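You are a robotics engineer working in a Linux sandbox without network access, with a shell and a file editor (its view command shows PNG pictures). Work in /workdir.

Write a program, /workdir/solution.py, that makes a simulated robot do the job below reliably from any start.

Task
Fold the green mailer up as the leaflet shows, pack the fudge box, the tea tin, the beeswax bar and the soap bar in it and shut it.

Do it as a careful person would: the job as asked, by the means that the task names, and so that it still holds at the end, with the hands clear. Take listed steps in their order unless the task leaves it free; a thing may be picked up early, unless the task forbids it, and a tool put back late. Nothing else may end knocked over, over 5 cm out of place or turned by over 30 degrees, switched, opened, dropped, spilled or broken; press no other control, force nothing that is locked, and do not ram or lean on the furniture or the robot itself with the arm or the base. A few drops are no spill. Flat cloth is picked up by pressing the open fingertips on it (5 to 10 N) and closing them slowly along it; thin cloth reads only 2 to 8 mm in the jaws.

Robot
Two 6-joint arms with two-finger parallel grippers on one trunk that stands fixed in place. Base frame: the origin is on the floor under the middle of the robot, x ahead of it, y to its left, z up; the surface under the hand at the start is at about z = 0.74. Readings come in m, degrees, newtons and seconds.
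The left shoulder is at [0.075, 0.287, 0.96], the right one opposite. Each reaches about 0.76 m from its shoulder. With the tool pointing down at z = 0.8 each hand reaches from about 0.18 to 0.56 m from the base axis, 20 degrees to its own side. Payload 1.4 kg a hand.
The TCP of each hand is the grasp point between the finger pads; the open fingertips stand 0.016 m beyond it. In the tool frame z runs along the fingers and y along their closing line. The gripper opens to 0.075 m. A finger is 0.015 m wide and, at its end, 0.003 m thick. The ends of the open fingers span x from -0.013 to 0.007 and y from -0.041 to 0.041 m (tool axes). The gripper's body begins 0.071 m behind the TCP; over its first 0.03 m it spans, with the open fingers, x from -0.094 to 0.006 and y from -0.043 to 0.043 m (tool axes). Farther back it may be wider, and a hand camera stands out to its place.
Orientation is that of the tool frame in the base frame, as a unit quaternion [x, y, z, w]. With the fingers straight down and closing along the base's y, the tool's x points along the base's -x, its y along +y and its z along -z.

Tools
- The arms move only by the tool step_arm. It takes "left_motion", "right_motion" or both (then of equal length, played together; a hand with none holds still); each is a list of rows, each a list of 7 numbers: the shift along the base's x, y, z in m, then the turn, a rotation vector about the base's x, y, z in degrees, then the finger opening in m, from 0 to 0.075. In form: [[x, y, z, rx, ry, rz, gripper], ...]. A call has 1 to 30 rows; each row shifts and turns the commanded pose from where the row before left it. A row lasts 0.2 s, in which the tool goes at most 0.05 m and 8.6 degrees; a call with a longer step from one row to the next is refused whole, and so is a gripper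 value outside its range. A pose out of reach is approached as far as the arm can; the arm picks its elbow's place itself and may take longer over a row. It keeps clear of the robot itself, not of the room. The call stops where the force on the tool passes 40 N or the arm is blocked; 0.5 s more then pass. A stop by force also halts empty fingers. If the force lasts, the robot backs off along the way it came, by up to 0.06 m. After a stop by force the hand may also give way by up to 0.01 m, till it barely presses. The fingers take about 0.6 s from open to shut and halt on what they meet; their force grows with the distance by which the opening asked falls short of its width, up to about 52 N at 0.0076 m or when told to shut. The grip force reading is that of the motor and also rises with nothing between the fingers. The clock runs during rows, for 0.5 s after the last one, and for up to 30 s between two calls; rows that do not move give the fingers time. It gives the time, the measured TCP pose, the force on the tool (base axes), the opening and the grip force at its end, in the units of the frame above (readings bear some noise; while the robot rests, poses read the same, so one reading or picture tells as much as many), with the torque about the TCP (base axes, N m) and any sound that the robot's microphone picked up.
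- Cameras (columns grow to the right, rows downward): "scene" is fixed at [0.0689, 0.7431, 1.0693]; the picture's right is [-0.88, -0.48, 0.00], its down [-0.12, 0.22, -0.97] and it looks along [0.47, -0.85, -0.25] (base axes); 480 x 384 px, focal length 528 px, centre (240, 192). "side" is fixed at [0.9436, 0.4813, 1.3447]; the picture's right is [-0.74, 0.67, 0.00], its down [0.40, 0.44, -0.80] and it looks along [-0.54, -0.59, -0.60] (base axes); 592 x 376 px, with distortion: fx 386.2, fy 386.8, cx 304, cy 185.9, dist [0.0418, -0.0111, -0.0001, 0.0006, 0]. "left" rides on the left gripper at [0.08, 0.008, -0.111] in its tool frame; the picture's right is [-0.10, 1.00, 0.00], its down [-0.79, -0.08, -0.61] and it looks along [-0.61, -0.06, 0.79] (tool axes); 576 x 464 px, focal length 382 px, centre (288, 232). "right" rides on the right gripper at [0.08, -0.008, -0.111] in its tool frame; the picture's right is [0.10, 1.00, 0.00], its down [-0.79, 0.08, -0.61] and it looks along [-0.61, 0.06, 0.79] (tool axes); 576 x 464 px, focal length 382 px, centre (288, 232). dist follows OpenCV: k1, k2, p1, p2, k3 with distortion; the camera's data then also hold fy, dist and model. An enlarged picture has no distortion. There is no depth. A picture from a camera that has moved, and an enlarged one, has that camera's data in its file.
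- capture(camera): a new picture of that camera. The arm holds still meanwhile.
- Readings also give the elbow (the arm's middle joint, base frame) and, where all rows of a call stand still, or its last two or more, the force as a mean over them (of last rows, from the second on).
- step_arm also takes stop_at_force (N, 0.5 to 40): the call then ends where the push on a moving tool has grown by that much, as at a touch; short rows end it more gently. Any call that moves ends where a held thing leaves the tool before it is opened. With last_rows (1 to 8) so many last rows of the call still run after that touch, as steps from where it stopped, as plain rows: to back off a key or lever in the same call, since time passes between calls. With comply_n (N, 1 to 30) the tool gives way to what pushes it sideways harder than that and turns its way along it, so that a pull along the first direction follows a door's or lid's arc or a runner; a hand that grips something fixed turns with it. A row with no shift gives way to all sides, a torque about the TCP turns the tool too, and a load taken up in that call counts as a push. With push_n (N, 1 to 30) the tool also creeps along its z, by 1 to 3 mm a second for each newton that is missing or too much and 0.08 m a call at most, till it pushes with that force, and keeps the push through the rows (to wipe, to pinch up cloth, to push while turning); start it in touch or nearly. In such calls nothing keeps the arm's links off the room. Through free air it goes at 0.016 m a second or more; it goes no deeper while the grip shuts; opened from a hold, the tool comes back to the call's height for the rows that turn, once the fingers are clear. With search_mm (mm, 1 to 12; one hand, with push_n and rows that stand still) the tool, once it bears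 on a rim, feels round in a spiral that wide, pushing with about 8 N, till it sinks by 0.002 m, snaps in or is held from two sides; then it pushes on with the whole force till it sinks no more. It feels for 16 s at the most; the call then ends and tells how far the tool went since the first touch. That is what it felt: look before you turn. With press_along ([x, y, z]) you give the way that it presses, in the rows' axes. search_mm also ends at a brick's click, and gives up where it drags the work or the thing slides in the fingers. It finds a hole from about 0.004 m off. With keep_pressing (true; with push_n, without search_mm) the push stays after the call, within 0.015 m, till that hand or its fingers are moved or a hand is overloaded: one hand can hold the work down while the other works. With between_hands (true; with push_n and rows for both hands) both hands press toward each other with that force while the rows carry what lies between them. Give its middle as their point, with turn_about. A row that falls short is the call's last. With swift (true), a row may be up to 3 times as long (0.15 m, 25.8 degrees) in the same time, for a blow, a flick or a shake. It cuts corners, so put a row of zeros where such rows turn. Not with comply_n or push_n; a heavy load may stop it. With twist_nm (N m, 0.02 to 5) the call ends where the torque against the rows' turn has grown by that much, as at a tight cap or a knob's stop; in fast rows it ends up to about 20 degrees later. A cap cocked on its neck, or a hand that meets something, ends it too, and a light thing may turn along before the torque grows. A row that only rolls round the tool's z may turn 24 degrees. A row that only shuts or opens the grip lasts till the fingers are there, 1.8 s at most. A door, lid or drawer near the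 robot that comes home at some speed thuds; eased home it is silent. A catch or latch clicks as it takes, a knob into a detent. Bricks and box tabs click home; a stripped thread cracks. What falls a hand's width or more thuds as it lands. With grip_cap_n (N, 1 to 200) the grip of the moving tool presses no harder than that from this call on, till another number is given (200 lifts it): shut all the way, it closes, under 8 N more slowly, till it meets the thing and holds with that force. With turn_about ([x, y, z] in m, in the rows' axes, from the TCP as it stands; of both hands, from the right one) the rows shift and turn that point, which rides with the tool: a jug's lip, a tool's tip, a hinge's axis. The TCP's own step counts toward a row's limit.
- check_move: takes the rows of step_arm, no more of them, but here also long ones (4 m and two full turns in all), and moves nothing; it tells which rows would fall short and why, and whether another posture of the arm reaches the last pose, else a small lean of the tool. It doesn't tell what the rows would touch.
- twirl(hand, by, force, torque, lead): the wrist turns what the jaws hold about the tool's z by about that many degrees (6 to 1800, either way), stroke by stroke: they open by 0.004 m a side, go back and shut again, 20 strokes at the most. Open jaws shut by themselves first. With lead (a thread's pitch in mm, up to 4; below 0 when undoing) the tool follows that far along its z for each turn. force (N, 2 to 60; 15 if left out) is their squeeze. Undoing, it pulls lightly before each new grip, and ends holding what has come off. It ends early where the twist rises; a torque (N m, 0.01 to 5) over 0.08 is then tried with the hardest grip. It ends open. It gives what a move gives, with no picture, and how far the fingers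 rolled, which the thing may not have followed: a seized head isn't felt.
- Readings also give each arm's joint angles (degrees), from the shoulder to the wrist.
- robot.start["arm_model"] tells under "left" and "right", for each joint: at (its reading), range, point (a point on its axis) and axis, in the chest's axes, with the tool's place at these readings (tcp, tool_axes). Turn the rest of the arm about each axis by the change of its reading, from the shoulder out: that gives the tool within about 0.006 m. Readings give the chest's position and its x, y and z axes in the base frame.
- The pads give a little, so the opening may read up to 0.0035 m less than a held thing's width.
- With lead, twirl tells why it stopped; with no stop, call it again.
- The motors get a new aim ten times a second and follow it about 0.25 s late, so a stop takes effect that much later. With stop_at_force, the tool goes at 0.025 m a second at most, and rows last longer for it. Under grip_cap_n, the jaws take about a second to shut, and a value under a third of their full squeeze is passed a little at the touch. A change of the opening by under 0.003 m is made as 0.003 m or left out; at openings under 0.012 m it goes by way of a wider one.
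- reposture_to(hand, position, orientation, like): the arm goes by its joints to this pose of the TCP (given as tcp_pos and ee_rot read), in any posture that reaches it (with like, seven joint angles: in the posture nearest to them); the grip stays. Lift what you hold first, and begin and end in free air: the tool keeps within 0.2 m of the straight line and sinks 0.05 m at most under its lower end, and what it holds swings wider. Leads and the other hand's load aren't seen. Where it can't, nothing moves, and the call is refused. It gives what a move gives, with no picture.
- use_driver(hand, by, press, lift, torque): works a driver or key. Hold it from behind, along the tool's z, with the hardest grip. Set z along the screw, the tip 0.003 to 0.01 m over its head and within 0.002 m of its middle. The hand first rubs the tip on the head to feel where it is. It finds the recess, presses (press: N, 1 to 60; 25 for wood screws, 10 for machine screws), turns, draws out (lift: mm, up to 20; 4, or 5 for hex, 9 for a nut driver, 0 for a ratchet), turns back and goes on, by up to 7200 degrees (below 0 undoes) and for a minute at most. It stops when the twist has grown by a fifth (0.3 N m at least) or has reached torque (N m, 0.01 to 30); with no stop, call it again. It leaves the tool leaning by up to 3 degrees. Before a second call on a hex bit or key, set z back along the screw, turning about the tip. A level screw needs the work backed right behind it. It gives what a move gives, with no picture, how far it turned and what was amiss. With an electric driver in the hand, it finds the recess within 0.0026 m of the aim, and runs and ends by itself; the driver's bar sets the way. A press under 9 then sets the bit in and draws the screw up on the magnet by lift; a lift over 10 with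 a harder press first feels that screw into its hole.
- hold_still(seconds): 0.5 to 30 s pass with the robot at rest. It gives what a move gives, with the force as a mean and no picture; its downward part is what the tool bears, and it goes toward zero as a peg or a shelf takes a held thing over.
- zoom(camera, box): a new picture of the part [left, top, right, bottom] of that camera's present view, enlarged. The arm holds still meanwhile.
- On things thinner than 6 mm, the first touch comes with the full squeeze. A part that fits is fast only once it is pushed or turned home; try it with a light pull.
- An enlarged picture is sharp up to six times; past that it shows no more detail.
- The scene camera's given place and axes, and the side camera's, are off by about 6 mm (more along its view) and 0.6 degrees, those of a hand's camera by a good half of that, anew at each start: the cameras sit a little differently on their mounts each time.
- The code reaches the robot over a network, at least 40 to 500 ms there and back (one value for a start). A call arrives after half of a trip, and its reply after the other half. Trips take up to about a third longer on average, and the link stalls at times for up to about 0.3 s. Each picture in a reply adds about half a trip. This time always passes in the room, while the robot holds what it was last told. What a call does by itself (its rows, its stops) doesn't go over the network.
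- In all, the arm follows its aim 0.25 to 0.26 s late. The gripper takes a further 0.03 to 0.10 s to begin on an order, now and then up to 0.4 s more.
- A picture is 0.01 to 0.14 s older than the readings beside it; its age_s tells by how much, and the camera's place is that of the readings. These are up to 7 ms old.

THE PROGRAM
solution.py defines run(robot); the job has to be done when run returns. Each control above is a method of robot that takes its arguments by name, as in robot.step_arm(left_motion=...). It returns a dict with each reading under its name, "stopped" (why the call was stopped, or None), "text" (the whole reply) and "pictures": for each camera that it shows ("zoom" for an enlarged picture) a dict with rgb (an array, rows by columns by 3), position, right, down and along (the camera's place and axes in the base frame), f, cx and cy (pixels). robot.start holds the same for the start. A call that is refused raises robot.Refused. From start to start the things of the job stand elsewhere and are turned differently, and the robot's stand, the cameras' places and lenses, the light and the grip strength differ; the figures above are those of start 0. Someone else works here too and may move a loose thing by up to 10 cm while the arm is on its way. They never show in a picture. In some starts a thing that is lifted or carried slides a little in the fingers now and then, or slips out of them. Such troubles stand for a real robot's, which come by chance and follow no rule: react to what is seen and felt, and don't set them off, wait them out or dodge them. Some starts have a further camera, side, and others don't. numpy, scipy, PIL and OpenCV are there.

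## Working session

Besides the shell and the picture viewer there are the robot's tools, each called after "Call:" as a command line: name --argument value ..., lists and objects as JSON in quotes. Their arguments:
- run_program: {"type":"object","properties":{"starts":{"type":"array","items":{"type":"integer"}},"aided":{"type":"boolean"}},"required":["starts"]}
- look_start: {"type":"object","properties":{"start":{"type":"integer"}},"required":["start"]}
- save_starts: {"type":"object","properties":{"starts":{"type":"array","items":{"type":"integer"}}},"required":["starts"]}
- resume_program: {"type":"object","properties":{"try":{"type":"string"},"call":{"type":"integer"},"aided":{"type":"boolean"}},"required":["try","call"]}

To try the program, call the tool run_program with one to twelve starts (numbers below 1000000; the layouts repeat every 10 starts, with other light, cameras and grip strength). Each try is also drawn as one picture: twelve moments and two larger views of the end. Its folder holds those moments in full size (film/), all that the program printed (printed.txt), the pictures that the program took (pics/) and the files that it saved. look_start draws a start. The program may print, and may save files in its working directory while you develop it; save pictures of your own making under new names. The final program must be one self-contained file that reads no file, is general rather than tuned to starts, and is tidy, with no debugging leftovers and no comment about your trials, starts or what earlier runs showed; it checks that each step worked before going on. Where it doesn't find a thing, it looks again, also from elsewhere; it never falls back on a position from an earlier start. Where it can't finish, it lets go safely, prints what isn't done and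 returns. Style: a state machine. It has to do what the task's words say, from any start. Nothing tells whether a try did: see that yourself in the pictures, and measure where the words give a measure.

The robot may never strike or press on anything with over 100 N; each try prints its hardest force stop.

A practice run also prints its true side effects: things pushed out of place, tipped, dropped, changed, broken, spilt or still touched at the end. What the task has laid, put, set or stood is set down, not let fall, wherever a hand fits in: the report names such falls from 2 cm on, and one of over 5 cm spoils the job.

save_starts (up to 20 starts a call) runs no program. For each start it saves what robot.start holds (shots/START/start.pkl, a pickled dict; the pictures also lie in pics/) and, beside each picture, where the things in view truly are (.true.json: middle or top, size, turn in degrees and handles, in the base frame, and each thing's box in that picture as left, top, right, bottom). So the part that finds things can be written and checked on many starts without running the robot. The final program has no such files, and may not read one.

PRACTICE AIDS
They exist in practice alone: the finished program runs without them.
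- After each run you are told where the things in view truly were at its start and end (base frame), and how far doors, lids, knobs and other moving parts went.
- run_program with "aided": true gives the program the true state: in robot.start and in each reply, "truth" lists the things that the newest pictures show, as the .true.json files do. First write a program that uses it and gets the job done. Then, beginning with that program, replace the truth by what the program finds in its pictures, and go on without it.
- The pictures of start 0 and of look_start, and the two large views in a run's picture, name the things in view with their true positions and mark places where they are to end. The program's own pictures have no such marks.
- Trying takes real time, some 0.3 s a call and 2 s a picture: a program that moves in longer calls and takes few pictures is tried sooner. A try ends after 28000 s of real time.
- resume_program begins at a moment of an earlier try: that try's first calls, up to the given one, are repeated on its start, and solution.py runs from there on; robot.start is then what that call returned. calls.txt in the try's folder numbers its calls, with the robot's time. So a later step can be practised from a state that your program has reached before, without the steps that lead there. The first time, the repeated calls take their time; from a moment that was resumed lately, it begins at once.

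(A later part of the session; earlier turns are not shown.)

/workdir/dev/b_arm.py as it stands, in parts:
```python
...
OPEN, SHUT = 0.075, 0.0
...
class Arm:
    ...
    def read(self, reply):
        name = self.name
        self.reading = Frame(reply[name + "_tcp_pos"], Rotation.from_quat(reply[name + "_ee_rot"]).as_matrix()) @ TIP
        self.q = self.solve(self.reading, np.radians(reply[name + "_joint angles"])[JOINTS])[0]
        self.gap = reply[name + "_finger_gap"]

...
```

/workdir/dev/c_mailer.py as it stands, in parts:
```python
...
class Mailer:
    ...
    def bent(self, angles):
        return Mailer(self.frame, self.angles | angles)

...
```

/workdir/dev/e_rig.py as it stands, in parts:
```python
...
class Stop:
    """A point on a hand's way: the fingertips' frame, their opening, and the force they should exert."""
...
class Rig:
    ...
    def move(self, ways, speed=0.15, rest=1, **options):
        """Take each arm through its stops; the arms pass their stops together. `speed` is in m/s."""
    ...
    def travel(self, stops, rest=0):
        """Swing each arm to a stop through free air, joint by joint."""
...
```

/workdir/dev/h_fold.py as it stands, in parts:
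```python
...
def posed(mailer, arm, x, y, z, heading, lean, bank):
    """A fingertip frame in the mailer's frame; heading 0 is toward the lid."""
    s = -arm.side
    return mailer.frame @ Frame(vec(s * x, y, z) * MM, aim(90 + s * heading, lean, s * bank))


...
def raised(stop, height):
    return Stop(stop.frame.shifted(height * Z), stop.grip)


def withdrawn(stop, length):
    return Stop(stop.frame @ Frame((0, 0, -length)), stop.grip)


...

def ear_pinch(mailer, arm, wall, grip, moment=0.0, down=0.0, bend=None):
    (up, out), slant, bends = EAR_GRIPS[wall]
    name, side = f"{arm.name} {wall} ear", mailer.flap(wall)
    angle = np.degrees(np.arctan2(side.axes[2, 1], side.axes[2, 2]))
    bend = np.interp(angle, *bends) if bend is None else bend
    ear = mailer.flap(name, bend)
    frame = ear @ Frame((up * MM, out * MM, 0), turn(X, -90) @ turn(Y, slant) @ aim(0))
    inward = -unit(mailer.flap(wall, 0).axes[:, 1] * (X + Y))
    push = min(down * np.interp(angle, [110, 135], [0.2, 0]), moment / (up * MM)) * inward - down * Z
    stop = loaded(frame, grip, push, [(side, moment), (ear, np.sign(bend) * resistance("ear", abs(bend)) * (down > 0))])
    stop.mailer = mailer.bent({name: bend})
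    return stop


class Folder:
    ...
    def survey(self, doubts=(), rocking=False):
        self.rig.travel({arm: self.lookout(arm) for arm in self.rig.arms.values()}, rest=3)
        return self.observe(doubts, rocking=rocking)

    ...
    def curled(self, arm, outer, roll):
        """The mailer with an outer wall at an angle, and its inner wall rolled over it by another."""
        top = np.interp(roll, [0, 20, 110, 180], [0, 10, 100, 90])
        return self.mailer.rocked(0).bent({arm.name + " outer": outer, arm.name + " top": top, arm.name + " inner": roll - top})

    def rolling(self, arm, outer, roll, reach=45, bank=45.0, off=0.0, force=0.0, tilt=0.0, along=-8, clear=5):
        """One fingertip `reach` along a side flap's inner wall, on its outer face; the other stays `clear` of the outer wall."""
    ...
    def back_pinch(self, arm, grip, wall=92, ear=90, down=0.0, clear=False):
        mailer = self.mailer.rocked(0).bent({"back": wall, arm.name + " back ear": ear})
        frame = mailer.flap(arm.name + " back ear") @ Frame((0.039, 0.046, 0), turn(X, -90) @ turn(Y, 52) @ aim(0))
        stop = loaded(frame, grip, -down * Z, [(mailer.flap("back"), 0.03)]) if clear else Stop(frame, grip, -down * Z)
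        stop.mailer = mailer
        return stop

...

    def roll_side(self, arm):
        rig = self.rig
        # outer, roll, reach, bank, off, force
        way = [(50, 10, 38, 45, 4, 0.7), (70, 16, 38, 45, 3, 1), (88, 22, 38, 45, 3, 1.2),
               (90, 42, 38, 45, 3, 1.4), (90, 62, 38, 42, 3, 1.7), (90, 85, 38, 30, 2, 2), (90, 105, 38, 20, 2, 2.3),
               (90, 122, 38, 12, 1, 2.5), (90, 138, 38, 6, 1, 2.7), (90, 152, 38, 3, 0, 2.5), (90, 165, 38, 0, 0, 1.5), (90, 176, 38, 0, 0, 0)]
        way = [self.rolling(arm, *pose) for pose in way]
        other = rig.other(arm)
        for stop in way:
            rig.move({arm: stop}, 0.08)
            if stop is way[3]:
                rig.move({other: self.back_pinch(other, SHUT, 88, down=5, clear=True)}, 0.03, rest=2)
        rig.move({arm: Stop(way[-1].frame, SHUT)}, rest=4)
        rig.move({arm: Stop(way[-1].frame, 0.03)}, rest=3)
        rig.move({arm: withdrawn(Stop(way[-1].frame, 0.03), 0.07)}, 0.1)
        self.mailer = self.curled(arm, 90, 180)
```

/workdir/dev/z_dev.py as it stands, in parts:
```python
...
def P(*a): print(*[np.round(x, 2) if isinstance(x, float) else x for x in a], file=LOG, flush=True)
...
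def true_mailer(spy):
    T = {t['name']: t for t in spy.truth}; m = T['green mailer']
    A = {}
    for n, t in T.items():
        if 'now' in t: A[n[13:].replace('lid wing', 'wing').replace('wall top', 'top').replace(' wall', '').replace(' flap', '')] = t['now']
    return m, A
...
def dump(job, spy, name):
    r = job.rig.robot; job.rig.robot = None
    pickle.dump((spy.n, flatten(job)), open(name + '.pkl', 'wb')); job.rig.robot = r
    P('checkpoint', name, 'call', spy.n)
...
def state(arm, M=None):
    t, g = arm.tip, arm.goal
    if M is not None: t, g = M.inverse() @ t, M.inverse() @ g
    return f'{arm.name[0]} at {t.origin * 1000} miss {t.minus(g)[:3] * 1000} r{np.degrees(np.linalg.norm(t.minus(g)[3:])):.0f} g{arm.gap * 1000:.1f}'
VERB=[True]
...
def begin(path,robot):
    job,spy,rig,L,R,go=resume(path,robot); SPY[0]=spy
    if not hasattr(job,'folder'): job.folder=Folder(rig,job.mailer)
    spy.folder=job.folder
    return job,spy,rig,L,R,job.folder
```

```bash
cd /workdir; cat dev/x_tmp.py dev/z_dev.py dev/zz_check.py dev/zz_dry.py dev/zzz_wrap.py dev/e4.py dev/e6.py dev/build.sh log dry
```

```text
class Job: pass
def park(arm): return Stop(Frame((0.3,arm.side*0.36,0.975),aim(0,5)),OPEN)
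def snap(rig,M,name,cams=('scene','side'),pts=None):
    pts=np.array([(x,y,z) for x in (-.2,.2) for y in (-.13,.15) for z in (0,.13)]) if pts is None else np.array(pts)
    for n in cams:
        v=rig.look(rig.arms[n]) if n in SIDE else rig.watch(n,M@pts)
        cv2.imwrite(f's_{name}_{n}.png',v.rgb[...,::-1])
def at(M,x,y,z,hd,lean=0,bank=0,grip=None,f=(0,0,0)):
    return Stop(M@Frame((x*MM,y*MM,z*MM),aim(90+hd,lean,bank)),grip,M.axes@vec(*f))
def one(stop,side,gap):
    """Use the finger on tool-y side `side` as the reference point."""
    return Stop(stop.frame@Frame((0,-side*gap/2,0)),gap,stop.load[:3])
def fin(arm,M,side,gap): return ((M.inverse()@arm.tip)@vec(0,side*gap/2,0))*1000
def truthM(spy,off=(-0.0047,0.0034,-0.2)):
    m,A=true_mailer(spy); return Frame((m['centre'][0]+off[0],m['centre'][1]+off[1],TABLE),turn(Z,m['yaw']+off[2]))
def survey_frames(arm,mailer):
    s=arm.side; out=[]
    for hd,lean,bank,h,dx,dy in [(-45,-10,0,.18,0,0),(-90,0,15,.12,-.04,.08),(-125,10,-15,.08,0,-.04),(-70,25,-10,.1,.05,0),(-10,15,20,.08,-.04,-.06),(30,0,-15,.1,.02,.08),(0,-15,0,.07,-.05,.1),(-60,0,-25,.07,.06,.1)]:
        A=aim(s*hd,lean,s*bank); d=A@vec(-0.36,0,0.93); c=vec(*(mailer.frame.origin[:2]+[dx,s*dy]),TABLE)
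        off=A@arm.mount.origin; eye=c+d*(h+off[2])/d[2]; f=Frame(eye-off,A)
        for k in range(12):
            if arm.slack(f)>3 and f.origin[0]<0.56: out.append(f); break
            f=f.shifted(0.015*unit((vec(0.3,s*0.15,0)-f.origin)*[1,1,0]))
    return out
def tm(spy,job,old=None):
    """Mailer from truth, in the robot's own frame."""
    m,A=true_mailer(spy); o=job.off
    job.angles=getattr(job,'angles',{})|A
    return Mailer(Frame((m['centre'][0]+o[0],m['centre'][1]+o[1],TABLE),turn(Z,m['yaw']+o[2])),job.angles)
def resume(path,robot):
    job,spy=load(path,robot)
    if not hasattr(job,'off'):
        m,A=true_mailer(spy); f=job.mailer.frame; job.off=(f.origin[0]-m['centre'][0],f.origin[1]-m['centre'][1],f.yaw-m['yaw'])
    rig=job.rig
    for a in rig.arms.values():
        if not hasattr(a,'load'): a.load=np.zeros(6)
    def go(ways,v=0.06,tag='',**k):
        rig.move(ways,v,**k); m=tm(spy,job)
        T(spy,str(tag)+' '+' ; '.join(state(a,m.frame)+f" F {-m.frame.axes.T@spy.last[a.name+'_ft_force']} P {m.frame.axes.T@a.push}" for a in ways)); return m
    return job,spy,rig,rig.left,rig.right,go
def lifter(m,name,s,r,th,b,hd,lean,gap,back=0,up=0,f=(0,0),down=0,off=0):
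    base,F=m.flap(name,0),m.flap(name,th); A=base.axes@turn(X,-b); p=F@vec(s*MM,(r+back)*MM,-CARD/2)+up*MM*Z
    T_=A@aim(hd,lean); corner=T_[:,0]*0.006*np.sign(lean)
    return Stop(Frame(p-A[:,1]*gap/2-corner+off,T_),gap,F.axes@vec(0,-f[0],f[1])-down*Z)
def pinch(m,name,s,r,th,hd,lean,grip=None,f=(0,0,0)):
    return Stop(m.flap(name,th)@Frame((s*MM,r*MM,0),turn(X,-90)@aim(hd,lean)),grip,f)
def probe(spy,arm,frames):
    rows=[]; last=arm.sent
    for f in frames:
        st=(f@TIP.inverse()).minus(last@TIP.inverse()); last=f; rows.append([*map(float,st[:3]),*map(float,np.degrees(st[3:])),arm.grip])
    return spy.robot.check_move(**{arm.name+'_motion':rows})
def hand(m,name,s,r,th,b,hd,lean,gap,side=1,up=0,f=(0,0),down=0,off=0):
    """side=1: outer finger's inner tip edge on the flap's outer face; 0: centred."""
    base,F=m.flap(name,0),m.flap(name,th); A=base.axes@turn(X,-b); T_=A@aim(hd,lean)
    p=F@vec(s*MM,r*MM,-side*CARD/2)+up*MM*Z
    return Stop(Frame(p-side*A[:,1]*gap/2-abs(side)*T_[:,0]*0.006*np.sign(lean)+off,T_),gap,F.axes@vec(0,-f[0],f[1])-down*Z)
def holder(arm,M,u,v,z,hd,lean,bank,push=0):
    A=aim(90+hd,lean,bank)
    return Stop(M@Frame(vec(u,v,z)*MM-A[:,0]*0.006*np.sign(lean),A),0,-push*Z)
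def hold(rig,arm,M,u,v,hd,lean,bank,push=22,via=70):
    h=lambda z,p=0:holder(arm,M,u,v,z,hd,lean,bank,p)
    rig.move({arm:[h(via),h(12)]},0.2); rig.settle(arm,within=.003)
    rig.move({arm:[h(3,3),h(3,push)]},0.06)
def unhold(rig,arm,up=0.05):
    g=arm.goal; rig.move({arm:[Stop(g),Stop(g.shifted(.01*Z))]},0.08,rest=0); rig.move({arm:Stop(g.shifted(up*Z))},0.2,rest=0)
def fr_lift(rig,go,arm,m,name,s,r,hd,lean,Fr,angles,Ft,b=20,gap=.05,via=70,v=.06):
    off=np.zeros(3); m=m.bent({name:0})
    lf=lambda th,dr=0,**k:hand(m,name,s,r+dr,th,b,hd,lean,gap,off=off,**k)
    rig.move({arm:[lf(0,7,up=via),lf(0,7,up=20),lf(0,7,up=8)]},0.15); rig.settle(arm,within=.002)
    rig.move({arm:[lf(0,7,down=2)]},0.03); off=(arm.tip.origin-arm.goal.origin)*Z
    rig.move({arm:[lf(0,-4,down=2),lf(0,-4,f=(3,0),down=3)]},0.04); off=off+arm.tip.origin-lf(0).frame.origin; P('off',off*1000)
    go({arm:[lf(0,f=(Fr,0),down=4)]},0.04)
    for part in angles: mm=go({arm:[lf(a,f=(Fr,Ft*min(1,a/12))) for a in part]},v)
    a=part[-1]
    return go({arm:[lf(a,f=(0,0)),lf(a,10)]},v)
def tipzoom(rig,arm,name,w=40):
    c=arm.true_mount(arm.error).inverse()@np.array([(0,s*arm.gap/2,0) for s in (1,-1)])
    low=np.argmin((arm.tip@np.array([(0,s*arm.gap/2,0) for s in (1,-1)]))[:,2])
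    x,y=c[low,:2]/c[low,2]*382+[288,232]
    r=rig.robot.zoom(camera=arm.name,box=[int(x-w),int(y-w*.8),int(x+w),int(y+w*.8)])['pictures']['zoom']
    cv2.imwrite(f'z_{name}.png',r['rgb'][...,::-1])
def tilted(m,a,front=0):
    """The floor raised about the back crease, with the back wall flat."""
    return Mailer(m.frame@swing(vec(0,BACK_Y,CARD/2),X,-a),m.angles|{'back':a,'front':front})
def vlift(m,a,u,lean,b,yaw,gap,dr=0,up=0,f=(0,0),down=0,off=0):
    mm=tilted(m,a,min(a,15)*0.4); F=mm.flap('front'); p=F@vec(-u*MM,(63+dr)*MM,-CARD/2)+up*MM*Z
    rad=unit(p-m.frame@vec(u*MM,BACK_Y,0)); tan=np.cross(F.axes[:,0],rad)
    A=m.flap('front',0).axes@turn(Z,yaw)@turn(X,-b); T_=A@aim(0,lean)
    return Stop(Frame(p-A[:,1]*gap/2-T_[:,0]*0.006*np.sign(lean)+off,T_),gap,-f[0]*rad+f[1]*tan-down*Z)

def lookout(arm): return Stop(Frame((0.33,arm.side*0.27,0.975),aim(-arm.side*70,14)),OPEN)
def see(job,spy,m,creases,cams=('left','right'),rock=False,name=None,place=(.01,.1)):
    rig=job.rig; vs=[rig.look(rig.arms[n]) if n in SIDE else rig.watch(n,m.corners()) for n in cams]; t0=time.process_time()
    cr={n:3 for n in PATTERN.names}|creases
    m,sh,inf=fit(vs,m,(place[0],place[0],.01 if rock else .0005,.1 if rock else .003,.1 if rock else .003,place[1]),cr,scales=COARSE)
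    A=true_mailer(spy)[1]; job.mailer=m
    P('see',m.frame.origin*1000,f'{m.frame.yaw:.1f} tilt {np.degrees(np.arccos(m.frame.axes[2,2])):.1f}',np.round(sh,2).tolist(),' '.join(f"{k.replace('right ','R').replace('left ','L')}={v:.0f}"+(f"({A[k]:.0f})" if k in A else '') for k,v in m.angles.items() if abs(v)>2.5 or abs(A.get(k,0))>2.5),f'{time.process_time()-t0:.1f}s'); T(spy,'   true')
    if name:
        for v,n in zip(vs,cams): overlay(v,m,f'o_{name}_{n}')
    return m
def level(m):
    f=m.frame; c=f@vec(0,BACK_Y,0); A=turn(Z,f.yaw); return Mailer(Frame(vec(c[0],c[1],TABLE)-A@vec(0,BACK_Y,0),A),m.angles)
def bend(m,name,s,r,th,hd,lean,grip,moment=0,down=0,via=None):
    """Pinch pose on a flap at angle th, exerting a moment about its crease and a push at the crease."""
    F=m.flap(name,th); G=F if via is None else m.bent({name:th}).flap(via)
    f=G@Frame((s*MM,r*MM,0),turn(X,-90)@aim(hd,lean)); ax=F.axes[:,0]; d=F.origin-f.origin; d=d-ax*(d@ax)
    return Stop(f,grip,-down*Z,moment*ax+np.cross(d,-down*Z))


# ---------------------------------------------------------------- development aids
import pickle, os, time, traceback
np.set_printoptions(precision=1, suppress=True, linewidth=200)
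LOG = open('log.txt', 'w')
def P(*a): print(*[np.round(x, 2) if isinstance(x, float) else x for x in a], file=LOG, flush=True)
class Spy:
    def __init__(s, robot, n=0): s.robot, s.n, s.start, s.Refused, s.truth, s.last = robot, n, robot.start, robot.Refused, robot.start.get('truth'), robot.start
    def __getattr__(s, name):
        def call(**k):
            r = getattr(s.robot, name)(**k); s.n += 1; s.last = r
            if 'truth' in r: s.truth = r['truth']
            extra = [l for l in r['text'].split('\n') if not l.startswith(('left_', 'right_', 'time_s', 'chest', 'truth')) and 'joints allow' not in l]
            if extra and name not in ('zoom', 'capture'): P('   [%d]' % s.n, ' | '.join(extra)[:400])
            return r
        return call
def true_mailer(spy):
    T = {t['name']: t for t in spy.truth}; m = T['green mailer']
    A = {}
    for n, t in T.items():
        if 'now' in t: A[n[13:].replace('lid wing', 'wing').replace('wall top', 'top').replace(' wall', '').replace(' flap', '')] = t['now']
    return m, A
def T(spy, tag=''):
    if spy.truth:
        m, A = true_mailer(spy); P('[%d]' % spy.n, tag, [round(c*1000) for c in m['centre']], m['yaw'], m['tilt'] or '', ' '.join(f"{k.replace('right ','R').replace('left ','L')}={v:.0f}" for k, v in A.items() if abs(v) > 1.5))
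def overlay(view, mailer, name):
    im = view.rgb.copy(); im[view.hidden > 0] = im[view.hidden > 0] * 0.8 + 30
    for x, y in view.project(mailer.visible_edges(view.frame.origin)[0]):
        if abs(x) < 2000 and abs(y) < 2000: cv2.circle(im, (int(x), int(y)), 0, (255, 0, 255), -1)
    cv2.imwrite(name + '.png', im[..., ::-1])
def dump(job, spy, name):
    r = job.rig.robot; job.rig.robot = None
    pickle.dump((spy.n, flatten(job)), open(name + '.pkl', 'wb')); job.rig.robot = r
    P('checkpoint', name, 'call', spy.n)
import io
class _Pk(pickle.Pickler):
    def persistent_id(s, o):
        if isinstance(o, type) and globals().get(o.__name__) is o and o.__module__ == Frame.__module__: return o.__name__
    def reducer_override(s, o):
        if type(o).__module__ == Frame.__module__ and globals().get(type(o).__name__) is type(o): return object.__new__, (type(o),), o.__dict__
        return NotImplemented
class _Un(pickle.Unpickler):
    def persistent_load(s, n): return globals()[n]
def flatten(o): b = io.BytesIO(); _Pk(b).dump(o); return b.getvalue()
def load(path, robot=None):
    import glob
    n, b = pickle.load(open(glob.glob('/workdir/runs/' + path + '.pkl')[0], 'rb')); job = _Un(io.BytesIO(b)).load()
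    if robot is None: return job
    spy = job.rig.robot = Spy(robot, n); return job, spy
def state(arm, M=None):
    t, g = arm.tip, arm.goal
    if M is not None: t, g = M.inverse() @ t, M.inverse() @ g
    return f'{arm.name[0]} at {t.origin * 1000} miss {t.minus(g)[:3] * 1000} r{np.degrees(np.linalg.norm(t.minus(g)[3:])):.0f} g{arm.gap * 1000:.1f}'
VERB=[True]
_move=Rig.move
def _logged(rig, ways, *a, **k):
    _move(rig, ways, *a, **k); spy=rig.robot
    if VERB[0] and getattr(spy,'folder',None):
        M=spy.folder.mailer.rocked(0).frame
        T(spy,' ; '.join(state(a,M)+(f" P {M.axes.T@a.push}" if a.load.any() else '') for a in ways))
Rig.move=_logged
_travel=Rig.travel
def _ltravel(rig,ways,*a,**k):
    _travel(rig,ways,*a,**k); spy=rig.robot
    if VERB[0] and getattr(spy,'folder',None): T(spy,'travel '+''.join(a.name[0] for a in ways))
Rig.travel=_ltravel
_refit=refit
def refit(views,mailer,*a,**k):
    t0=time.process_time(); m,sh=_refit(views,mailer,*a,**k); spy=SPY[0]
    A=true_mailer(spy)[1] if spy.truth else {}
    P('see',m.frame.origin*1000,f'{m.frame.yaw:.1f} tilt {np.degrees(np.arccos(m.frame.axes[2,2])):.1f} sh {sh:.2f}',' '.join(f"{k.replace('right ','R').replace('left ','L')}={v:.0f}"+(f"({A[k]:.0f})" if k in A else '') for k,v in m.angles.items() if abs(v)>2.5 or abs(A.get(k,0))>2.5),f'{time.process_time()-t0:.1f}s')
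    for i,v in enumerate(views): overlay(v,m,f'o_{spy.n}_{i}')
    return m,sh
SPY=[None]
def begin(path,robot):
    job,spy,rig,L,R,go=resume(path,robot); SPY[0]=spy
    if not hasattr(job,'folder'): job.folder=Folder(rig,job.mailer)
    spy.folder=job.folder
    return job,spy,rig,L,R,job.folder
exec(open('/workdir/dev/lib.py').read()); exec(open('/workdir/dev/x_tmp.py').read())
class Rb: pass
_r=Rb(); _r.start=pickle.load(open('/workdir/shots/0/start.pkl','rb')); rig=Rig(_r); L,R=rig.left,rig.right
def _box(lo,hi,d=.006):
    g=np.stack(np.meshgrid(*[np.linspace(a,b,max(2,int((b-a)/d)+1)) for a,b in zip(lo,hi)]),-1).reshape(-1,3)
    return g[(np.isclose(g,lo)|np.isclose(g,hi)).any(1)]
def _cyl(x,r,z0,z1): return np.array([(x+r*np.cos(a),r*np.sin(a),z) for a in np.linspace(0,6.28,20) for z in np.arange(z0,z1,.008)])
_parts={'rail':_box((-.096,-.05,-.106),(.008,.05,-.074)),'motor':_cyl(-.044,.028,-.16,-.106),
 'stalk':_box((-.016,-.004,-.131),(.075,.004,-.123)),'cam':_box((.072,-.024,-.149),(.108,.024,-.113))}
_zs=np.r_[0:.02:.002,.02:.09:.005]
import functools
@functools.lru_cache(None)
def fing(gap):
    back=np.interp(_zs,[0,.018,.046,.066,.088],[-.006,-.022,-.05,-.094,-.094]); th=np.interp(_zs,[0,.018,.046,.066,.088],[.0025,.006,.012,.022,.022])
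    return np.array([(x,s*(gap/2+y),-z) for z,b,t in zip(_zs,back,th) for x in np.linspace(b,.006,int((.006-b)/.005)+2) for y in (0,t) for s in (1,-1)])
_g=np.stack(np.meshgrid(np.arange(-.25,.25,.002),np.arange(-.14,.32,.002)),-1).reshape(-1,2); _o=PATTERN.panel_at(_g)
_trees=[cKDTree(np.c_[_g[_o==k],np.full((_o==k).sum(),CARD/2)]) for k in range(len(PATTERN.names))]
_caps=np.array([(-1,-3,-13,9,4,28,45),(23,3,73,42,-3,153,33),(-2,0,193,40,0,215,54),(74,-1,-6,57,-1,12,30),(-22,4,43,72,0,19,29),(3,1,-9,-5,4,15,33),(-82,-50,-85,-82,50,-85,17),(-12,-42,-85,-12,42,-85,19),(-48,0,-148,-48,0,-110,27),(85,0,-131,95,0,-131,22),(-45,10,-66,-2,2,-10,12),(-45,-10,-66,-2,-2,-10,12)])*MM
_capn=['fore','fore2','fore3','j5','l4','wrist','railend','rail','motor','cam','fing','fing']; _link=[0,0,0,1,1,2,3,3,3,3,3,3]; NH=6
def joints(arm,stop):
    if not hasattr(stop,'q'):
        reach=stop.frame.origin-arm.points[0]
        stop.q,miss=arm.posture(stop.frame)
        stop.slack=-np.degrees(miss/.05) if miss>.0002 else np.degrees(min(np.abs(stop.q[:,None]-arm.range).min(),stop.q[2]-np.radians(50)))
    return stop.q
def caps(arm,q,gap=0):
    tip,pts,lines=arm.chain(q); wc=tip@vec(-.0439,0,-.1824)
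    y=lines[3]; z=unit(pts[2]-pts[3]); z=unit(z-y*(z@y)); F=Frame(pts[3],np.c_[np.cross(y,z),y,z])
    z=unit(np.cross(lines[3],lines[4])); z*=np.sign(z@(pts[3]-wc)); W=Frame(wc,np.c_[np.cross(y,z),y,z])
    z=-tip.axes[:,2]; x=lines[4]; fr=[F,W,Frame(wc,np.c_[x,np.cross(z,x),z]),tip]
    out=np.array([fr[k]@c[:6].reshape(2,3) for k,c in zip(_link,_caps)]); out[-2]+=tip.axes[:,1]*gap/2; out[-1]-=tip.axes[:,1]*gap/2
    return out
def segdist(p1,q1,p2,q2):
    d1,d2,r=q1-p1,q2-p2,p1-p2; a=(d1*d1).sum(-1)+1e-12; e=(d2*d2).sum(-1)+1e-12; f=(d2*r).sum(-1); c=(d1*r).sum(-1); b=(d1*d2).sum(-1)
    s=np.clip((b*f-c*e)/(a*e-b*b+1e-15),0,1); t=np.clip((b*s+f)/e,0,1); s=np.clip((b*t-c)/a,0,1)
    return np.linalg.norm(p1+d1*s[...,None]-p2-d2*t[...,None],axis=-1)
def cq(arm,stop):
    q=joints(arm,stop); return q+arm.jacobian(q)[1].T@stop.load/STIFFNESS
def apart(arm,stop,other):
    """(guard distance on commanded poses, true distance) in mm"""
    oa=L if arm is R else R; out=[]
    for f in (cq,joints):
        a,b=caps(arm,f(arm,stop),stop.grip or 0),caps(oa,f(oa,other),other.grip or 0); d=segdist(a[:,None,0],a[:,None,1],b[None,:,0],b[None,:,1])-_caps[:,6,None]-_caps[:,6]
        if f is cq: d[NH:,NH:]=9
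        i,j=np.unravel_index(d.argmin(),d.shape); out.append((round(d.min()*1000),_capn[i]+'/'+_capn[j]))
    return min(out)
def cloud(stop,gap=None,skip=0.0):
    gap=stop.grip if stop.grip is not None else gap or 0; f=fing(round(gap,3)); f=f[f[:,2]<=-skip]
    return {k:stop.frame@v for k,v in ({'finger':f}|_parts).items()}
def check(arm,stop,m,other=None,skip=0.0,lim=15,tag='',quiet=False,ignore=()):
    c=cloud(stop,skip=skip); near=[]; cp=caps(arm,joints(arm,stop))[:NH]
    axis=np.concatenate([np.linspace(a,b,6) for a,b in cp])
    allp=np.vstack([*c.values(),axis]); names=np.r_[np.repeat(list(c),[len(v) for v in c.values()]),np.repeat(_capn[:NH],6)]; rad=np.r_[np.zeros(len(allp)-6*NH),np.repeat(_caps[:NH,6],6)]
    for k,F in enumerate(m.panels()):
        if PATTERN.names[k] in ignore: continue
        loc=F.inverse()@allp; lo,hi=PATTERN.outlines[k].min(0),PATTERN.outlines[k].max(0)
        sel=np.nonzero((np.abs(loc[:,2])<rad+lim*MM+.003)&(loc[:,:2]>lo-lim*MM-rad[:,None]).all(1)&(loc[:,:2]<hi+lim*MM+rad[:,None]).all(1))[0]
        if len(sel):
            d=(_trees[k].query(loc[sel])[0]-rad[sel])*1000-1.5
            if d.min()<lim: near.append((round(d.min()),PATTERN.names[k],str(names[sel[d.argmin()]])))
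    body=(np.hypot(np.maximum(allp[:,0]-.162,0),np.maximum(allp[:,2]-.85,0))-rad).min()*1000
    cc=caps(arm,cq(arm,stop),stop.grip or 0); ax=np.concatenate([np.linspace(a,b,6) for a,b in cc]); body=min(body,(np.hypot(np.maximum(ax[:,0]-.162,0),np.maximum(ax[:,2]-.85,0))-np.repeat(_caps[:,6],6)).min()*1000)
    table=(allp[:,2]-rad)[names!='finger'].min()*1000-740; sl=stop.slack
    q=cq(arm,stop); sl=min(sl,np.degrees(min((q-arm.range[:,0]).min(),(arm.range[:,1]-q).min())))
    od=apart(arm,stop,other) if other is not None else (99,'')
    if not quiet: print(f'{str(tag):10s} slack {sl:5.0f} body {body:4.0f} table {table:4.0f} other {od[0]:4.0f} {od[1]}',*[f'{d}:{p}/{n}' for d,p,n in sorted(near)])
    return sl,body,table,od[0],sorted(near)
M0=Frame((.39,0,TABLE),turn(Z,-90))
def margin(arm,stop,m,other=None,skip=.02,ignore=(),slackw=1.5,otherm=15,lim=30):
    sl,body,table,od,near=check(arm,stop,m,other,skip=skip,lim=lim,quiet=True,ignore=ignore)
    return min([sl*slackw,body,table,od-otherm,lim]+[n[0] for n in near[:1]])
def opt(f,lo,hi,n=400,seed=0,x0=None):
    rng=np.random.default_rng(seed); lo,hi=np.array(lo,float),np.array(hi,float)
    pop=[(f(*x),tuple(x)) for x in list(rng.uniform(lo,hi,(n//3,len(lo))))+([np.array(x0,float)] if x0 is not None else [])]
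    for k in range(n-n//3):
        pop.sort(reverse=True); x=np.clip(np.array(pop[int(rng.integers(4))][1])+rng.normal(0,1,len(lo))*(hi-lo)*.13*(1.15-k/(n-n//3)),lo,hi); pop.append((f(*x),tuple(x)))
    s,x=max(pop); return round(s,1),[int(round(v)) for v in x]
def anneal(f,x0,step,n=400,seed=0):
    rng=np.random.default_rng(seed); x=np.array(x0,float); s=f(x); step=np.array(step,float)
    for k in range(n):
        y=x+rng.normal(0,1,len(x))*step*(1.1-k/n)*(rng.random(len(x))<max(.35,1.5/len(x))); t=f(y)
        if t>s: x,s=y,t
    return round(s,1),[int(round(v)) for v in x]
def softmin(v,T=4): v=np.array(v,float); return v.min()-T*np.log(np.exp(-(v-v.min())/T).sum())
exec(open('/workdir/dev/zz_check.py').read())
import sys
class Dry:
    """Offline stand-in for Rig: prints the margins of each move."""
    def __init__(s):
        s.arms={'left':L,'right':R}; s.left,s.right=L,R; s.at={a:Folder.lookout(None,a) for a in (L,R)}; s.sounds=[]; s.cards=True
        for a in (L,R): s.put(a,s.at[a])
    def other(s,a): return R if a is L else L
    def put(s,a,st):
        st=Stop(st.frame,a.grip if st.grip is None else st.grip,*st.load.reshape(2,3)); s.at[a]=st; q=joints(a,st); a.q=a.wanted=a.command=q; a.grip=a.gap=st.grip; return st
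    def move(s,ways,speed=0,rest=0,depth=1,**k):
        ways={a:w if isinstance(w,list) else [w] for a,w in ways.items()}; fr=sys._getframe(depth)
        for a,w in ways.items():
            rows=[]
            for i,st in enumerate(w):
                last=s.at[a]; m=getattr(st,'mailer',None) or s.folder.mailer
                mid=Stop(last.frame.blend(st.frame,.5),last.grip if st.grip is None else st.grip,*((last.load+st.load)/2).reshape(2,3))
                r0=check(a,mid,m,s.at[s.other(a)],quiet=True,lim=0)
                r=check(a,s.put(a,st),m,s.at[s.other(a)],quiet=True,skip=.012,lim=10); rows.append((*np.minimum(r[:4],r0[:4]),r[4]))
            print(f'{fr.f_code.co_name}:{fr.f_lineno} {a.name[0]}',*[f'{n} {min(r[j] for r in rows):.0f}@{np.argmin([r[j] for r in rows])}' for j,n in enumerate(('slack','body','table','other')) if min(r[j] for r in rows)<(15,25,20,40)[j]],
                  *([f'[{i}]'+','.join(f'{d}:{p}/{n}' for d,p,n in r[4][:3]) for i,r in enumerate(rows) if r[4]] if s.cards else []))
    def travel(s,stops,rest=0):
        for a,st in stops.items():
            g=a.grip if st.grip is None else st.grip; way=[]
            for q in np.linspace(a.wanted,joints(a,Stop(st.frame)),9)[1:]: way.append(Stop(a.chain(q)[0],g))
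            s.move({a:way},depth=2)
    def settle(s,*a,**k): pass
    def grip(s,a,g,**k): a.grip=g
def dry(m):
    rig=Dry(); f=Folder(rig,m); rig.folder=f; f.observe=lambda *a,**k:1.0; return rig,f
_run=run
def run(robot):
    try: _run(robot)
    except Exception: P(" < ".join(l.strip()[19:] for l in traceback.format_exc().split("\n") if l.strip().startswith("File"))[-300:]); P(traceback.format_exc().split("\n")[-2][:200])
def run(robot):
    spy=Spy(robot); job=Job(); rig=job.rig=Rig(spy)
    rig.move({a:park(a) for a in rig.arms.values()},0.2)
    for a in rig.arms.values(): rig.resume(a)
    pts=lambda m:m.frame@np.c_[PATTERN.edge,0*PATTERN.owner]
    def find():
        vs=[rig.watch('scene')]
        m,score=search_blank(vs); m,sh,_=fit(vs,m,(.02,.02,1e-6,1e-6,1e-6,.2),scales=COARSE); T(spy,f'seen {m.frame.origin*1000} {m.frame.yaw:.1f} {score:.2f} {sh[0]:.2f}'); return m
    sv=job.survey=Survey(rig)
    def survey(m,part):
        sv.begin(m)
        for n in rig.fixed: sv.add(n,rig.watch(n,pts(m)))
        m=sv.solve()
        for arm in rig.arms.values():
            for f in survey_frames(arm,m)[part]:
                rig.move({arm:Stop(f)},0.2,rest=2); rig.settle(arm,within=0.002)
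                v=rig.look(arm); f0=v.frame; ok=sv.add(arm.name,v); e=(v.frame@arm.true_mount(arm.error).inverse()).minus(f0@arm.true_mount(arm.error).inverse())
                P('    ',ok,'pred err',e[:3]*1000,np.degrees(e[3:])); m=sv.solve()
            rig.move({arm:park(arm)},0.2)
        P(m.frame.origin*1000,m.frame.yaw); T(spy); return m
    m=survey(find(),slice(0,4))
    sh=Shover(rig); tg=Frame((0.39,-0.0,TABLE),turn(Z,-90))
    for k in range(8):
        e=m.frame.minus(tg)
        if np.linalg.norm(e[:2])<0.015 and abs(e[5])<0.06: break
        p=sh.plan(m.frame,tg,[0.4+0.282j,0.587+0.245j,0.293-0.324j]); arm,f=sh.shove(m.frame,p); P('pred',sh.spot[p],f.origin*1000,f.yaw)
        rig.move({arm:park(arm)},0.2); m=find()
    job.mailer=survey(m,slice(4,8))
    dump(job,spy,'cal')
def run(robot):
    job,spy,rig,L,R,f=begin('065*/u',robot)
    f.hold_back_wall(L); T(spy,state(L,f.mailer.frame)); dump(job,spy,'h')
    o=f.mailer.angles['right outer']-3
    rig.travel({R:raised(f.rolling(R,o,0,85,off=15),.03)}); rig.move({R:[f.rolling(R,o,0,80,off=15),f.rolling(R,o,0,38,off=13)]})
    f.roll_side(R)
    snap(rig,f.mailer.frame,'a',('side','right'),[(x,y,z) for x in (0,.15) for y in (-.08,.08) for z in (0,.08)])
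cd /workdir/dev; cat [a-y]_*.py z_dev.py "$@" zzz_wrap.py > ../solution.py
#!/bin/sh
d=$(ls -d /workdir/runs/* | tail -1); echo $d; cat $d/log.txt
python3 /tmp/c2.py | sed 's/\[[0-9]*\]-1:\(left\|right\) \(front\|back\) ear\/finger//g' | awk 'NF>2' | cut -c1-260
```

```bash
cd /workdir; ./log | cut -c1-260; ls runs/068*/ runs/068*/film; ls start0/pics
```

```text
/workdir/runs/068_start0
[254] travel l [386, -3, 741] -91.0  Lback ear=80 Lfront ear=82 back=62 front=89
[255] l at [-119.3   36.8   95.1] miss [-1.2  0.  -0.8] r1 g40.3 [386, -3, 741] -91.0  Lback ear=80 Lfront ear=82 back=62 front=89
[256] l at [-115.1   43.3   56.5] miss [-1.4 -0.7 -0.2] r0 g40.3 [386, -3, 741] -91.0  Lback ear=80 Lfront ear=82 back=62 front=89
[257] l at [-113.6   43.2   56.1] miss [ 0.  -0.8 -0.7] r0 g2.1 [388, -3, 742] -90.0  Lback ear=78 Lfront ear=82 back=62 front=88
[258] l at [-104.2   20.2   41.9] miss [1.  1.1 3.1] r0 g2.1 P [  0.3   1.9 -14.6] [389, -3, 742] -90.0  Lback ear=89 Lfront ear=82 back=91 front=88
[258] l at [-104.3   20.2   41.5] miss [1.  1.1 3.1] r0 g2.1 [389, -3, 742] -90.0  Lback ear=89 Lfront ear=82 back=91 front=88
checkpoint h call 258
[259] travel r [389, -3, 742] -90.0  Lback ear=89 Lfront ear=82 Rtop=7 back=91 front=88
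[260] r at [201.1  -7.2  51. ] miss [-4.1  0.8  0.7] r0 g0.0 [389, -3, 742] -90.0  Lback ear=89 Lfront ear=82 Rtop=7 Router=34 Rfront ear=84
[261] r at [174.7  -7.9  88.5] miss [-1.5  0.1  3.3] r1 g0.0 P [-1.3  0.4 -1.1] [389, -3, 742] -90.0  Lback ear=89 Lfront ear=82 Rtop=7 Router=51 Rfront ear=85
[262] r at [134.7  -8.4 106.5] miss [-3.6 -0.4  1.9] r1 g0.0 P [ 0.  -0.4  0.3] [388, -3, 742] -90.0  Rinner=2 Lback ear=89 Lfront ear=82 Rtop=9 Router=74 Rfront ear=88
[263] r at [108.3  -7.8 100. ] miss [ 0.6  0.2 -1. ] r0 g19.9 P [-0.  -0.3  0.4] [388, -3, 741] -90.0  Rinner=7 Lback ear=89 Rtop=13 Lfront ear=82 Router=90 Rfront ear=90 Rback ear=90
[264] r at [97.4 -7.5 86.9] miss [-1.4  0.4  1.7] r1 g44.9 P [-0.2 -0.  -0.6] [388, -3, 741] -90.0  Rinner=15 Rtop=30 Lback ear=89 Lfront ear=82 Router=90 Rfront ear=90 Rback ear=90 Rwing=-2
[265] l at [-105.5   22.5   43.3] miss [-0.3  0.6  1.2] r0 g2.1 P [ 0.4  1.2 -6.3] [388, -3, 741] -90.0  Rinner=14 Rtop=31 Lback ear=90 Lfront ear=82 Router=90 Rfront ear=90 Rback ear=90
[266] r at [89.2 -6.6 74.6] miss [-4.   1.4  3.7] r1 g58.2 P [ 1.1 -0.4 -1. ] [387, -2, 741] -91.0  Rtop=49 Rinner=13 Lback ear=90 Router=90 Rfront ear=90 Lfront ear=82 Rback ear=90
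[267] r at [86.4 -6.3 63.5] miss [-3.2  1.7  5. ] r1 g58.0 P [-1.1  0.7 -3.8] [387, -2, 741] -91.0  Rtop=72 Rinner=12 Lback ear=90 Router=90 Rfront ear=90 Lfront ear=82 Rback ear=90
[268] r at [89.5 -6.1 48.8] miss [-0.1  1.9  0.5] r1 g55.0 P [ 0.7 -0.6 -1.4] [387, -2, 741] -91.0  Rtop=98 Rinner=11 Router=89 Lback ear=90 Rfront ear=90 Rback ear=90 Lfront ear=82
[269] r at [89.3 -5.8 42.9] miss [-2.3  2.2  2.3] r1 g47.5 P [ 1.1  0.2 -2.7] [387, -2, 741] -91.0  Rtop=98 Rinner=26 Router=89 Lback ear=90 Rfront ear=90 Rback ear=90 Lfront ear=82
[270] r at [93.7 -5.7 37.4] miss [-1.   2.3  2.2] r0 g40.7 P [ 1.5  0.2 -2.6] [387, -2, 741] -91.0  Rinner=42 Rtop=98 Router=89 Rfront ear=90 Lback ear=90 Rback ear=90 Lfront ear=82
[271] r at [96.2 -5.2 33.8] miss [-2.5  2.7  3.4] r1 g31.7 P [ 1.9  0.2 -2.4] [388, -2, 741] -91.0  Rinner=52 Router=89 Rtop=98 Rfront ear=90 Lback ear=90 Rback ear=90 Lfront ear=82
[272] r at [98.6 -4.9 31.4] miss [-4.1  3.   3.4] r1 g23.9 P [ 1.6  0.4 -1.5] [388, -3, 741] -90.0  Rinner=61 Router=89 Rtop=98 Rfront ear=90 Lback ear=90 Rback ear=90 Lfront ear=82
[273] r at [101.1  -5.6  31.1] miss [-5.2  2.4  4.4] r1 g19.9 [388, -3, 741] -90.0  Rinner=76 Router=90 Rtop=88 Rfront ear=90 Lback ear=90 Rback ear=90 Lfront ear=82
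[274] r at [101.1  -5.9  31.1] miss [-5.2  2.1  4.4] r1 g18.3 [388, -3, 741] -90.0  Rinner=84 Router=90 Rtop=82 Rfront ear=90 Lback ear=90 Rback ear=90 Lfront ear=82
[275] r at [101.   -6.4  31.4] miss [-5.3  1.6  4.7] r1 g30.0 [388, -2, 742] -90.0  Rinner=80 Router=88 Rtop=80 Rfront ear=89 Lback ear=90 Rback ear=89 Lfront ear=82
[276] r at [101.4 -36.9  92.7] miss [-4.8 -0.4  2.1] r0 g30.0 [383, 1, 742] -93.0  Lback ear=93 Rinner=45 Lfront ear=82 Rfront ear=84 Rtop=57 Router=51 Rback ear=85
runs/068_start0/:
calls.txt
film
film.png
h.pkl
log.txt
pics
printed.txt
s_a_right.png
s_a_side.png
solution.py

runs/068_start0/film:
00_515s.png
01_515s.png
02_515s.png
03_543s.png
04_543s.png
05_543s.png
06_543s.png
07_543s.png
08_543s.png
09_561s.png
10_561s.png
11_561s.png
000_left.json
000_left.png
000_right.json
000_right.png
000_scene.json
000_scene.png
000_side.json
000_side.png
```

```bash
cd /workdir/dev; cat > e6.py <<'E'
def run(robot):
    job,spy,rig,L,R,f=begin('068*/h',robot); VERB[0]=False
    o=f.mailer.angles['right outer']-3
    rig.travel({R:raised(f.rolling(R,o,0,85,off=15),.03)}); rig.move({R:[f.rolling(R,o,0,80,off=15),f.rolling(R,o,0,38,off=13)]})
    w=lambda *p,**k:f.rolling(R,*p,**k)
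    rig.move({R:[w(50,10,38,45,4,.7),w(70,16,38,45,3,1),w(88,22,38,45,3,1.2),w(90,42,38,45,3,1.4)]},.08)
    rig.move({L:f.back_pinch(L,SHUT,88,down=5,clear=True)},.03,rest=2)
    rig.move({R:[w(90,62,38,42,3,1.7),w(90,85,38,30,2,2),w(90,105,38,20,2,2.3),w(90,122,38,12,1,2.5)]},.08)
    dump(job,spy,'r')
    def S(t):
        A=true_mailer(spy)[1]; P(spy.n,t,state(R,f.mailer.frame),'F',spy.last['right_gripper_force'],*[f"{k}={A.get('right '+k,-1):.0f}" for k in ('outer','top','inner')],'tilt',true_mailer(spy)[0]['tilt'])
    for p in [(90,138,46,8,1,2.7),(90,152,54,5,0,2.5),(90,162,56,3,0,1.5)]:
        rig.move({R:w(*p)},.08); S(p[1])
    g=w(90,176,56,0,0,0).frame
    rig.move({R:Stop(g,SHUT)},rest=4); S('shut')
    rig.move({R:Stop(g,SHUT)},rest=10); S('shut')
    for k in range(3):
        rig.move({R:Stop(g,R.gap+.002)},rest=3); S('ease')
        rig.move({R:Stop(g,SHUT)},rest=4); S('shut')
    rig.move({R:Stop(g,.016)},rest=3); S('ease')
    rig.move({R:Stop(g,.03)},rest=3); S('open')
E
sh build.sh e6.py
```

```text
(no output)
```

Call:
resume_program --try "068_start0" --call 258 --aided true

```text
start 0: the program ran to its end; ended at 566 s after 18 calls; force stops 0; side effects: gift mailer left back ear is still touched; picture: runs/069_start0/film.png
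truly, at the start (base frame, m): green mailer middle [0.453, 0.0, 0.741], turned -147.0 degrees; fudge box middle [0.4, 0.282, 0.749], turned -10.0 degrees; green mailer inside top [0.455, -0.003, 0.743], turned -147.0 degrees; tea tin middle [0.587, 0.245, 0.749], turned 179.0 degrees; beeswax bar middle [0.386, -0.454, 0.748], turned -100.0 degrees; soap bar middle [0.293, -0.324, 0.749], turned 179.0 degrees; green mailer right back ear middle [0.393, -0.154, 0.741], turned to 0.0 degrees (shut 90.0, open 0.0); green mailer right lid wing middle [0.459, -0.23, 0.741], turned to 0.0 degrees (shut 90.0, open 0.0); green mailer right inner wall middle [0.278, -0.114, 0.741], turned to 0.0 degrees (shut 90.0, open 0.0); green mailer right wall top middle [0.306, -0.095, 0.741], turned to 0.0 degrees (shut 90.0, open 0.0); green mailer right front ear middle [0.287, 0.007, 0.741], turned to -0.0 degrees (shut 90.0, open 0.0); green mailer right outer wall middle [0.335, -0.076, 0.741], turned to 0.0 degrees (shut 90.0, open 0.0); green mailer front wall middle [0.399, 0.082, 0.741], turned to 0.0 degrees (shut 90.0, open 0.0); green mailer back wall middle [0.506, -0.082, 0.741], turned to -0.0 degrees (shut 90.0, open 0.0); green mailer lid middle [0.559, -0.162, 0.741], turned to 0.0 degrees (shut 90.0, open 0.0); green mailer tuck flap middle [0.61, -0.24, 0.741], turned to -0.0 degrees (shut 90.0, open 0.0)
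truly, at the end (base frame, m): green mailer middle [0.387, 0.0, 0.742], turned -91.0 degrees; fudge box middle [0.4, 0.282, 0.749], turned -10.0 degrees; green mailer inside top [0.391, 0.0, 0.743], turned -91.0 degrees; tea tin middle [0.587, 0.245, 0.749], turned 179.0 degrees; beeswax bar middle [0.386, -0.454, 0.748], turned -100.0 degrees; soap bar middle [0.289, -0.339, 0.749], turned 159.0 degrees; green mailer right outer wall middle [0.385, -0.109, 0.773], turned to 89.6 degrees (shut 90.0, open 0.0); green mailer right inner wall middle [0.385, -0.102, 0.775], turned to 98.9 degrees (shut 90.0, open 0.0); green mailer right front ear middle [0.348, -0.105, 0.773], turned to 89.6 degrees (shut 90.0, open 0.0); green mailer left back ear middle [0.427, 0.103, 0.773], turned to 90.7 degrees (shut 90.0, open 0.0); green mailer right wall top middle [0.385, -0.106, 0.805], turned to 80.4 degrees (shut 90.0, open 0.0); green mailer right back ear middle [0.423, -0.106, 0.773], turned to 89.6 degrees (shut 90.0, open 0.0); green mailer left front ear middle [0.351, 0.11, 0.773], turned to 81.4 degrees (shut 90.0, open 0.0); green mailer left outer wall middle [0.39, 0.14, 0.742], turned to 0.2 degrees (shut 90.0, open 0.0); green mailer left wall top middle [0.391, 0.174, 0.742], turned to 0.0 degrees (shut 90.0, open 0.0); green mailer left lid wing middle [0.462, 0.119, 0.871], turned to 0.1 degrees (shut 90.0, open 0.0)
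truly, parts that move: green mailer right back ear turns from 90 (shut) to 0 (open) degrees: 0 at the start, 0 to 90 on the way, 89.6 at the end; green mailer right lid wing turns from 90 (shut) to 0 (open) degrees: 0 at the start, -0.8 to 0 on the way, -0.8 at the end; green mailer right inner wall turns from 90 (shut) to 0 (open) degrees: 0 at the start, 0 to 108.7 on the way, 98.9 at the end; green mailer right wall top turns from 90 (shut) to 0 (open) degrees: 0 at the start, 0 to 98.2 on the way, 80.4 at the end; green mailer right front ear turns from 90 (shut) to 0 (open) degrees: -0 at the start, -0 to 90 on the way, 89.6 at the end; green mailer right outer wall turns from 90 (shut) to 0 (open) degrees: 0 at the start, 0 to 90.4 on the way, 89.6 at the end; green mailer front wall turns from 90 (shut) to 0 (open) degrees: 0 at the start, 0 to 88.6 on the way, 88.5 at the end; green mailer back wall turns from 90 (shut) to 0 (open) degrees: -0 at the start, -0 to 91 on the way, 91 at the end
```

```bash
/workdir/log | cut -c1-220
```

```text
/workdir/runs/069_start0
checkpoint r call 263
264 138 r at [92.5 -6.6 29.1] miss [0.6 1.3 0.9] r0 g47.3 F 0.4 outer=89 top=98 inner=45 tilt 0
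265 152 r at [96.2 -7.9 16.9] miss [1.3 0.1 1.4] r1 g39.5 F 0.3 outer=89 top=98 inner=60 tilt 0
266 162 r at [95.7 -7.1 12.8] miss [-3.3  0.9  2.1] r0 g31.5 F 0.4 outer=89 top=98 inner=63 tilt 0
267 shut r at [103.2  -7.5  11.9] miss [-2.4  0.5  3.1] r0 g8.4 F 52.1 outer=90 top=71 inner=109 tilt 0
268 shut r at [103.   -7.6  11.9] miss [-2.6  0.4  3.1] r0 g8.4 F 51.9 outer=90 top=72 inner=109 tilt 0
269 ease r at [103.5  -7.1  12.3] miss [-2.1  0.9  3.5] r0 g10.5 F 0.7 outer=90 top=76 inner=103 tilt 0
270 shut r at [104.1  -6.7  12.3] miss [-1.5  1.3  3.5] r0 g8.4 F 52.0 outer=90 top=78 inner=103 tilt 0
271 ease r at [103.5  -7.1  12.3] miss [-2.1  0.9  3.5] r0 g10.5 F 0.5 outer=90 top=78 inner=101 tilt 0
272 shut r at [103.9  -6.9  12.3] miss [-1.7  1.1  3.5] r0 g8.4 F 52.2 outer=90 top=79 inner=101 tilt 0
273 ease r at [103.2  -7.2  12.3] miss [-2.5  0.8  3.5] r0 g10.5 F 0.4 outer=90 top=79 inner=100 tilt 0
   [274] heard: click, click
274 shut r at [103.7  -6.9  12.3] miss [-1.9  1.1  3.5] r0 g8.4 F 51.9 outer=90 top=80 inner=100 tilt 0
275 ease r at [104.1  -6.7  12.3] miss [-1.5  1.3  3.5] r0 g16.6 F 0.1 outer=90 top=80 inner=99 tilt 0
276 open r at [103.3  -7.1  12.3] miss [-2.3  0.8  3.5] r0 g30.4 F 0.1 outer=90 top=80 inner=99 tilt 0
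```

```bash
cd /workdir/dev; python3 - <<'E'
s=open('h_fold.py').read()
i=s.index('    def roll_side(self, arm):')
s=s[:i]+'''    def begin_roll(self, arm):
        """Swing the outer wall up against the ears and start the inner wall over it."""
        self.rig.move({arm: [self.rolling(arm, outer, roll, 38, 45, 3, force) for outer, roll, force in
                             ((50, 10, 0.7), (70, 16, 1), (88, 22, 1.2), (90, 42, 1.4))]}, 0.08)

    def end_roll(self, arm):
        """Roll the inner wall down, and squeeze the double wall at its foot till the tabs sink into their slots."""
        rig = self.rig
        rig.move({arm: [self.rolling(arm, 90, *pose) for pose in ROLL]}, 0.08)
        foot, rig.clicks = self.rolling(arm, 90, 176, 56, 0).frame, 0
        for _ in range(3):
            rig.move({arm: Stop(foot, SHUT)}, rest=4)
            rig.move({arm: Stop(foot, max(arm.gap + 0.002, 0.0105))}, rest=3)
        rig.move({arm: Stop(foot, 0.03)}, rest=2)
        rig.move({arm: withdrawn(Stop(foot, 0.03), 0.075)}, 0.12, rest=0)
        self.mailer = self.curled(arm, 90, 180).bent({f"{arm.name} {wall} ear": 90 for wall in ("front", "back")})

    def seat_side(self, arm, force=20):
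        """Press the double wall's top down."""
        def spot(height, force=0):
            return Stop(posed(self.mailer, arm, 101, 0, 66 + height, 60, 10, 0), SHUT, -force * Z)

        self.rig.move({arm: spot(15)}, rest=2)
        self.rig.move({arm: [spot(0, 2), spot(0, force), spot(0, force), spot(0), spot(30)]}, 0.08, rest=0)
'''
s=s.replace('''def ear_pinch(''','''# The way of the finger that rolls an inner wall: the roll, its reach along the wall, the hand's bank, its offset, its force.
ROLL = [(62, 38, 42, 3, 1.7), (85, 38, 30, 2, 2), (105, 38, 20, 2, 2.3), (122, 38, 12, 1, 2.5), (138, 46, 8, 1, 2.7),
        (152, 54, 5, 0, 2.5), (162, 56, 3, 0, 1.5)]


def ear_pinch(''',1)
open('h_fold.py','w').write(s)
E
cat > e6.py <<'E'
def run(robot):
    job,spy,rig,L,R,f=begin('068*/h',robot); VERB[0]=False
    def S(t,a=R):
        A=true_mailer(spy)[1]; P(spy.n,t,state(a,f.mailer.frame),*[f"{k}={A.get(a.name+' '+k,-1):.0f}" for k in ('outer','top','inner')],[k for k in spy.last if 'left' not in k and 'right' not in k] if t=='keys' else '')
    o=f.mailer.angles['right outer']-3
    rig.travel({R:raised(f.rolling(R,o,0,85,off=15),.03)}); rig.move({R:[f.rolling(R,o,0,80,off=15),f.rolling(R,o,0,38,off=13)]})
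    f.begin_roll(R)
    rig.move({L:f.back_pinch(L,SHUT,88,down=5,clear=True)},.03,rest=2)
    f.end_roll(R); S('keys')
    def spot(height, force=0): return Stop(posed(f.mailer, R, 101, 0, 66 + height, 60, 10, 0), SHUT, -force * Z)
    rig.move({R:spot(15)},rest=2); S('over')
    for F in (2,12,20,28):
        rig.move({R:spot(0,F)},.06,rest=2); S(F); P(R.push)
    rig.move({R:[spot(0),spot(30)]},.08); S('off')
    free=f.back_pinch(L,.03,88); rig.move({L:f.back_pinch(L,SHUT,88)}); rig.move({L:free},rest=3); rig.move({L:raised(withdrawn(free,.05),.02)})
    f.mailer=f.mailer.bent({'back':86}); f.survey(('back','lid')); dump(job,spy,'one')
E
sh build.sh e6.py
```

```text
(no output)
```

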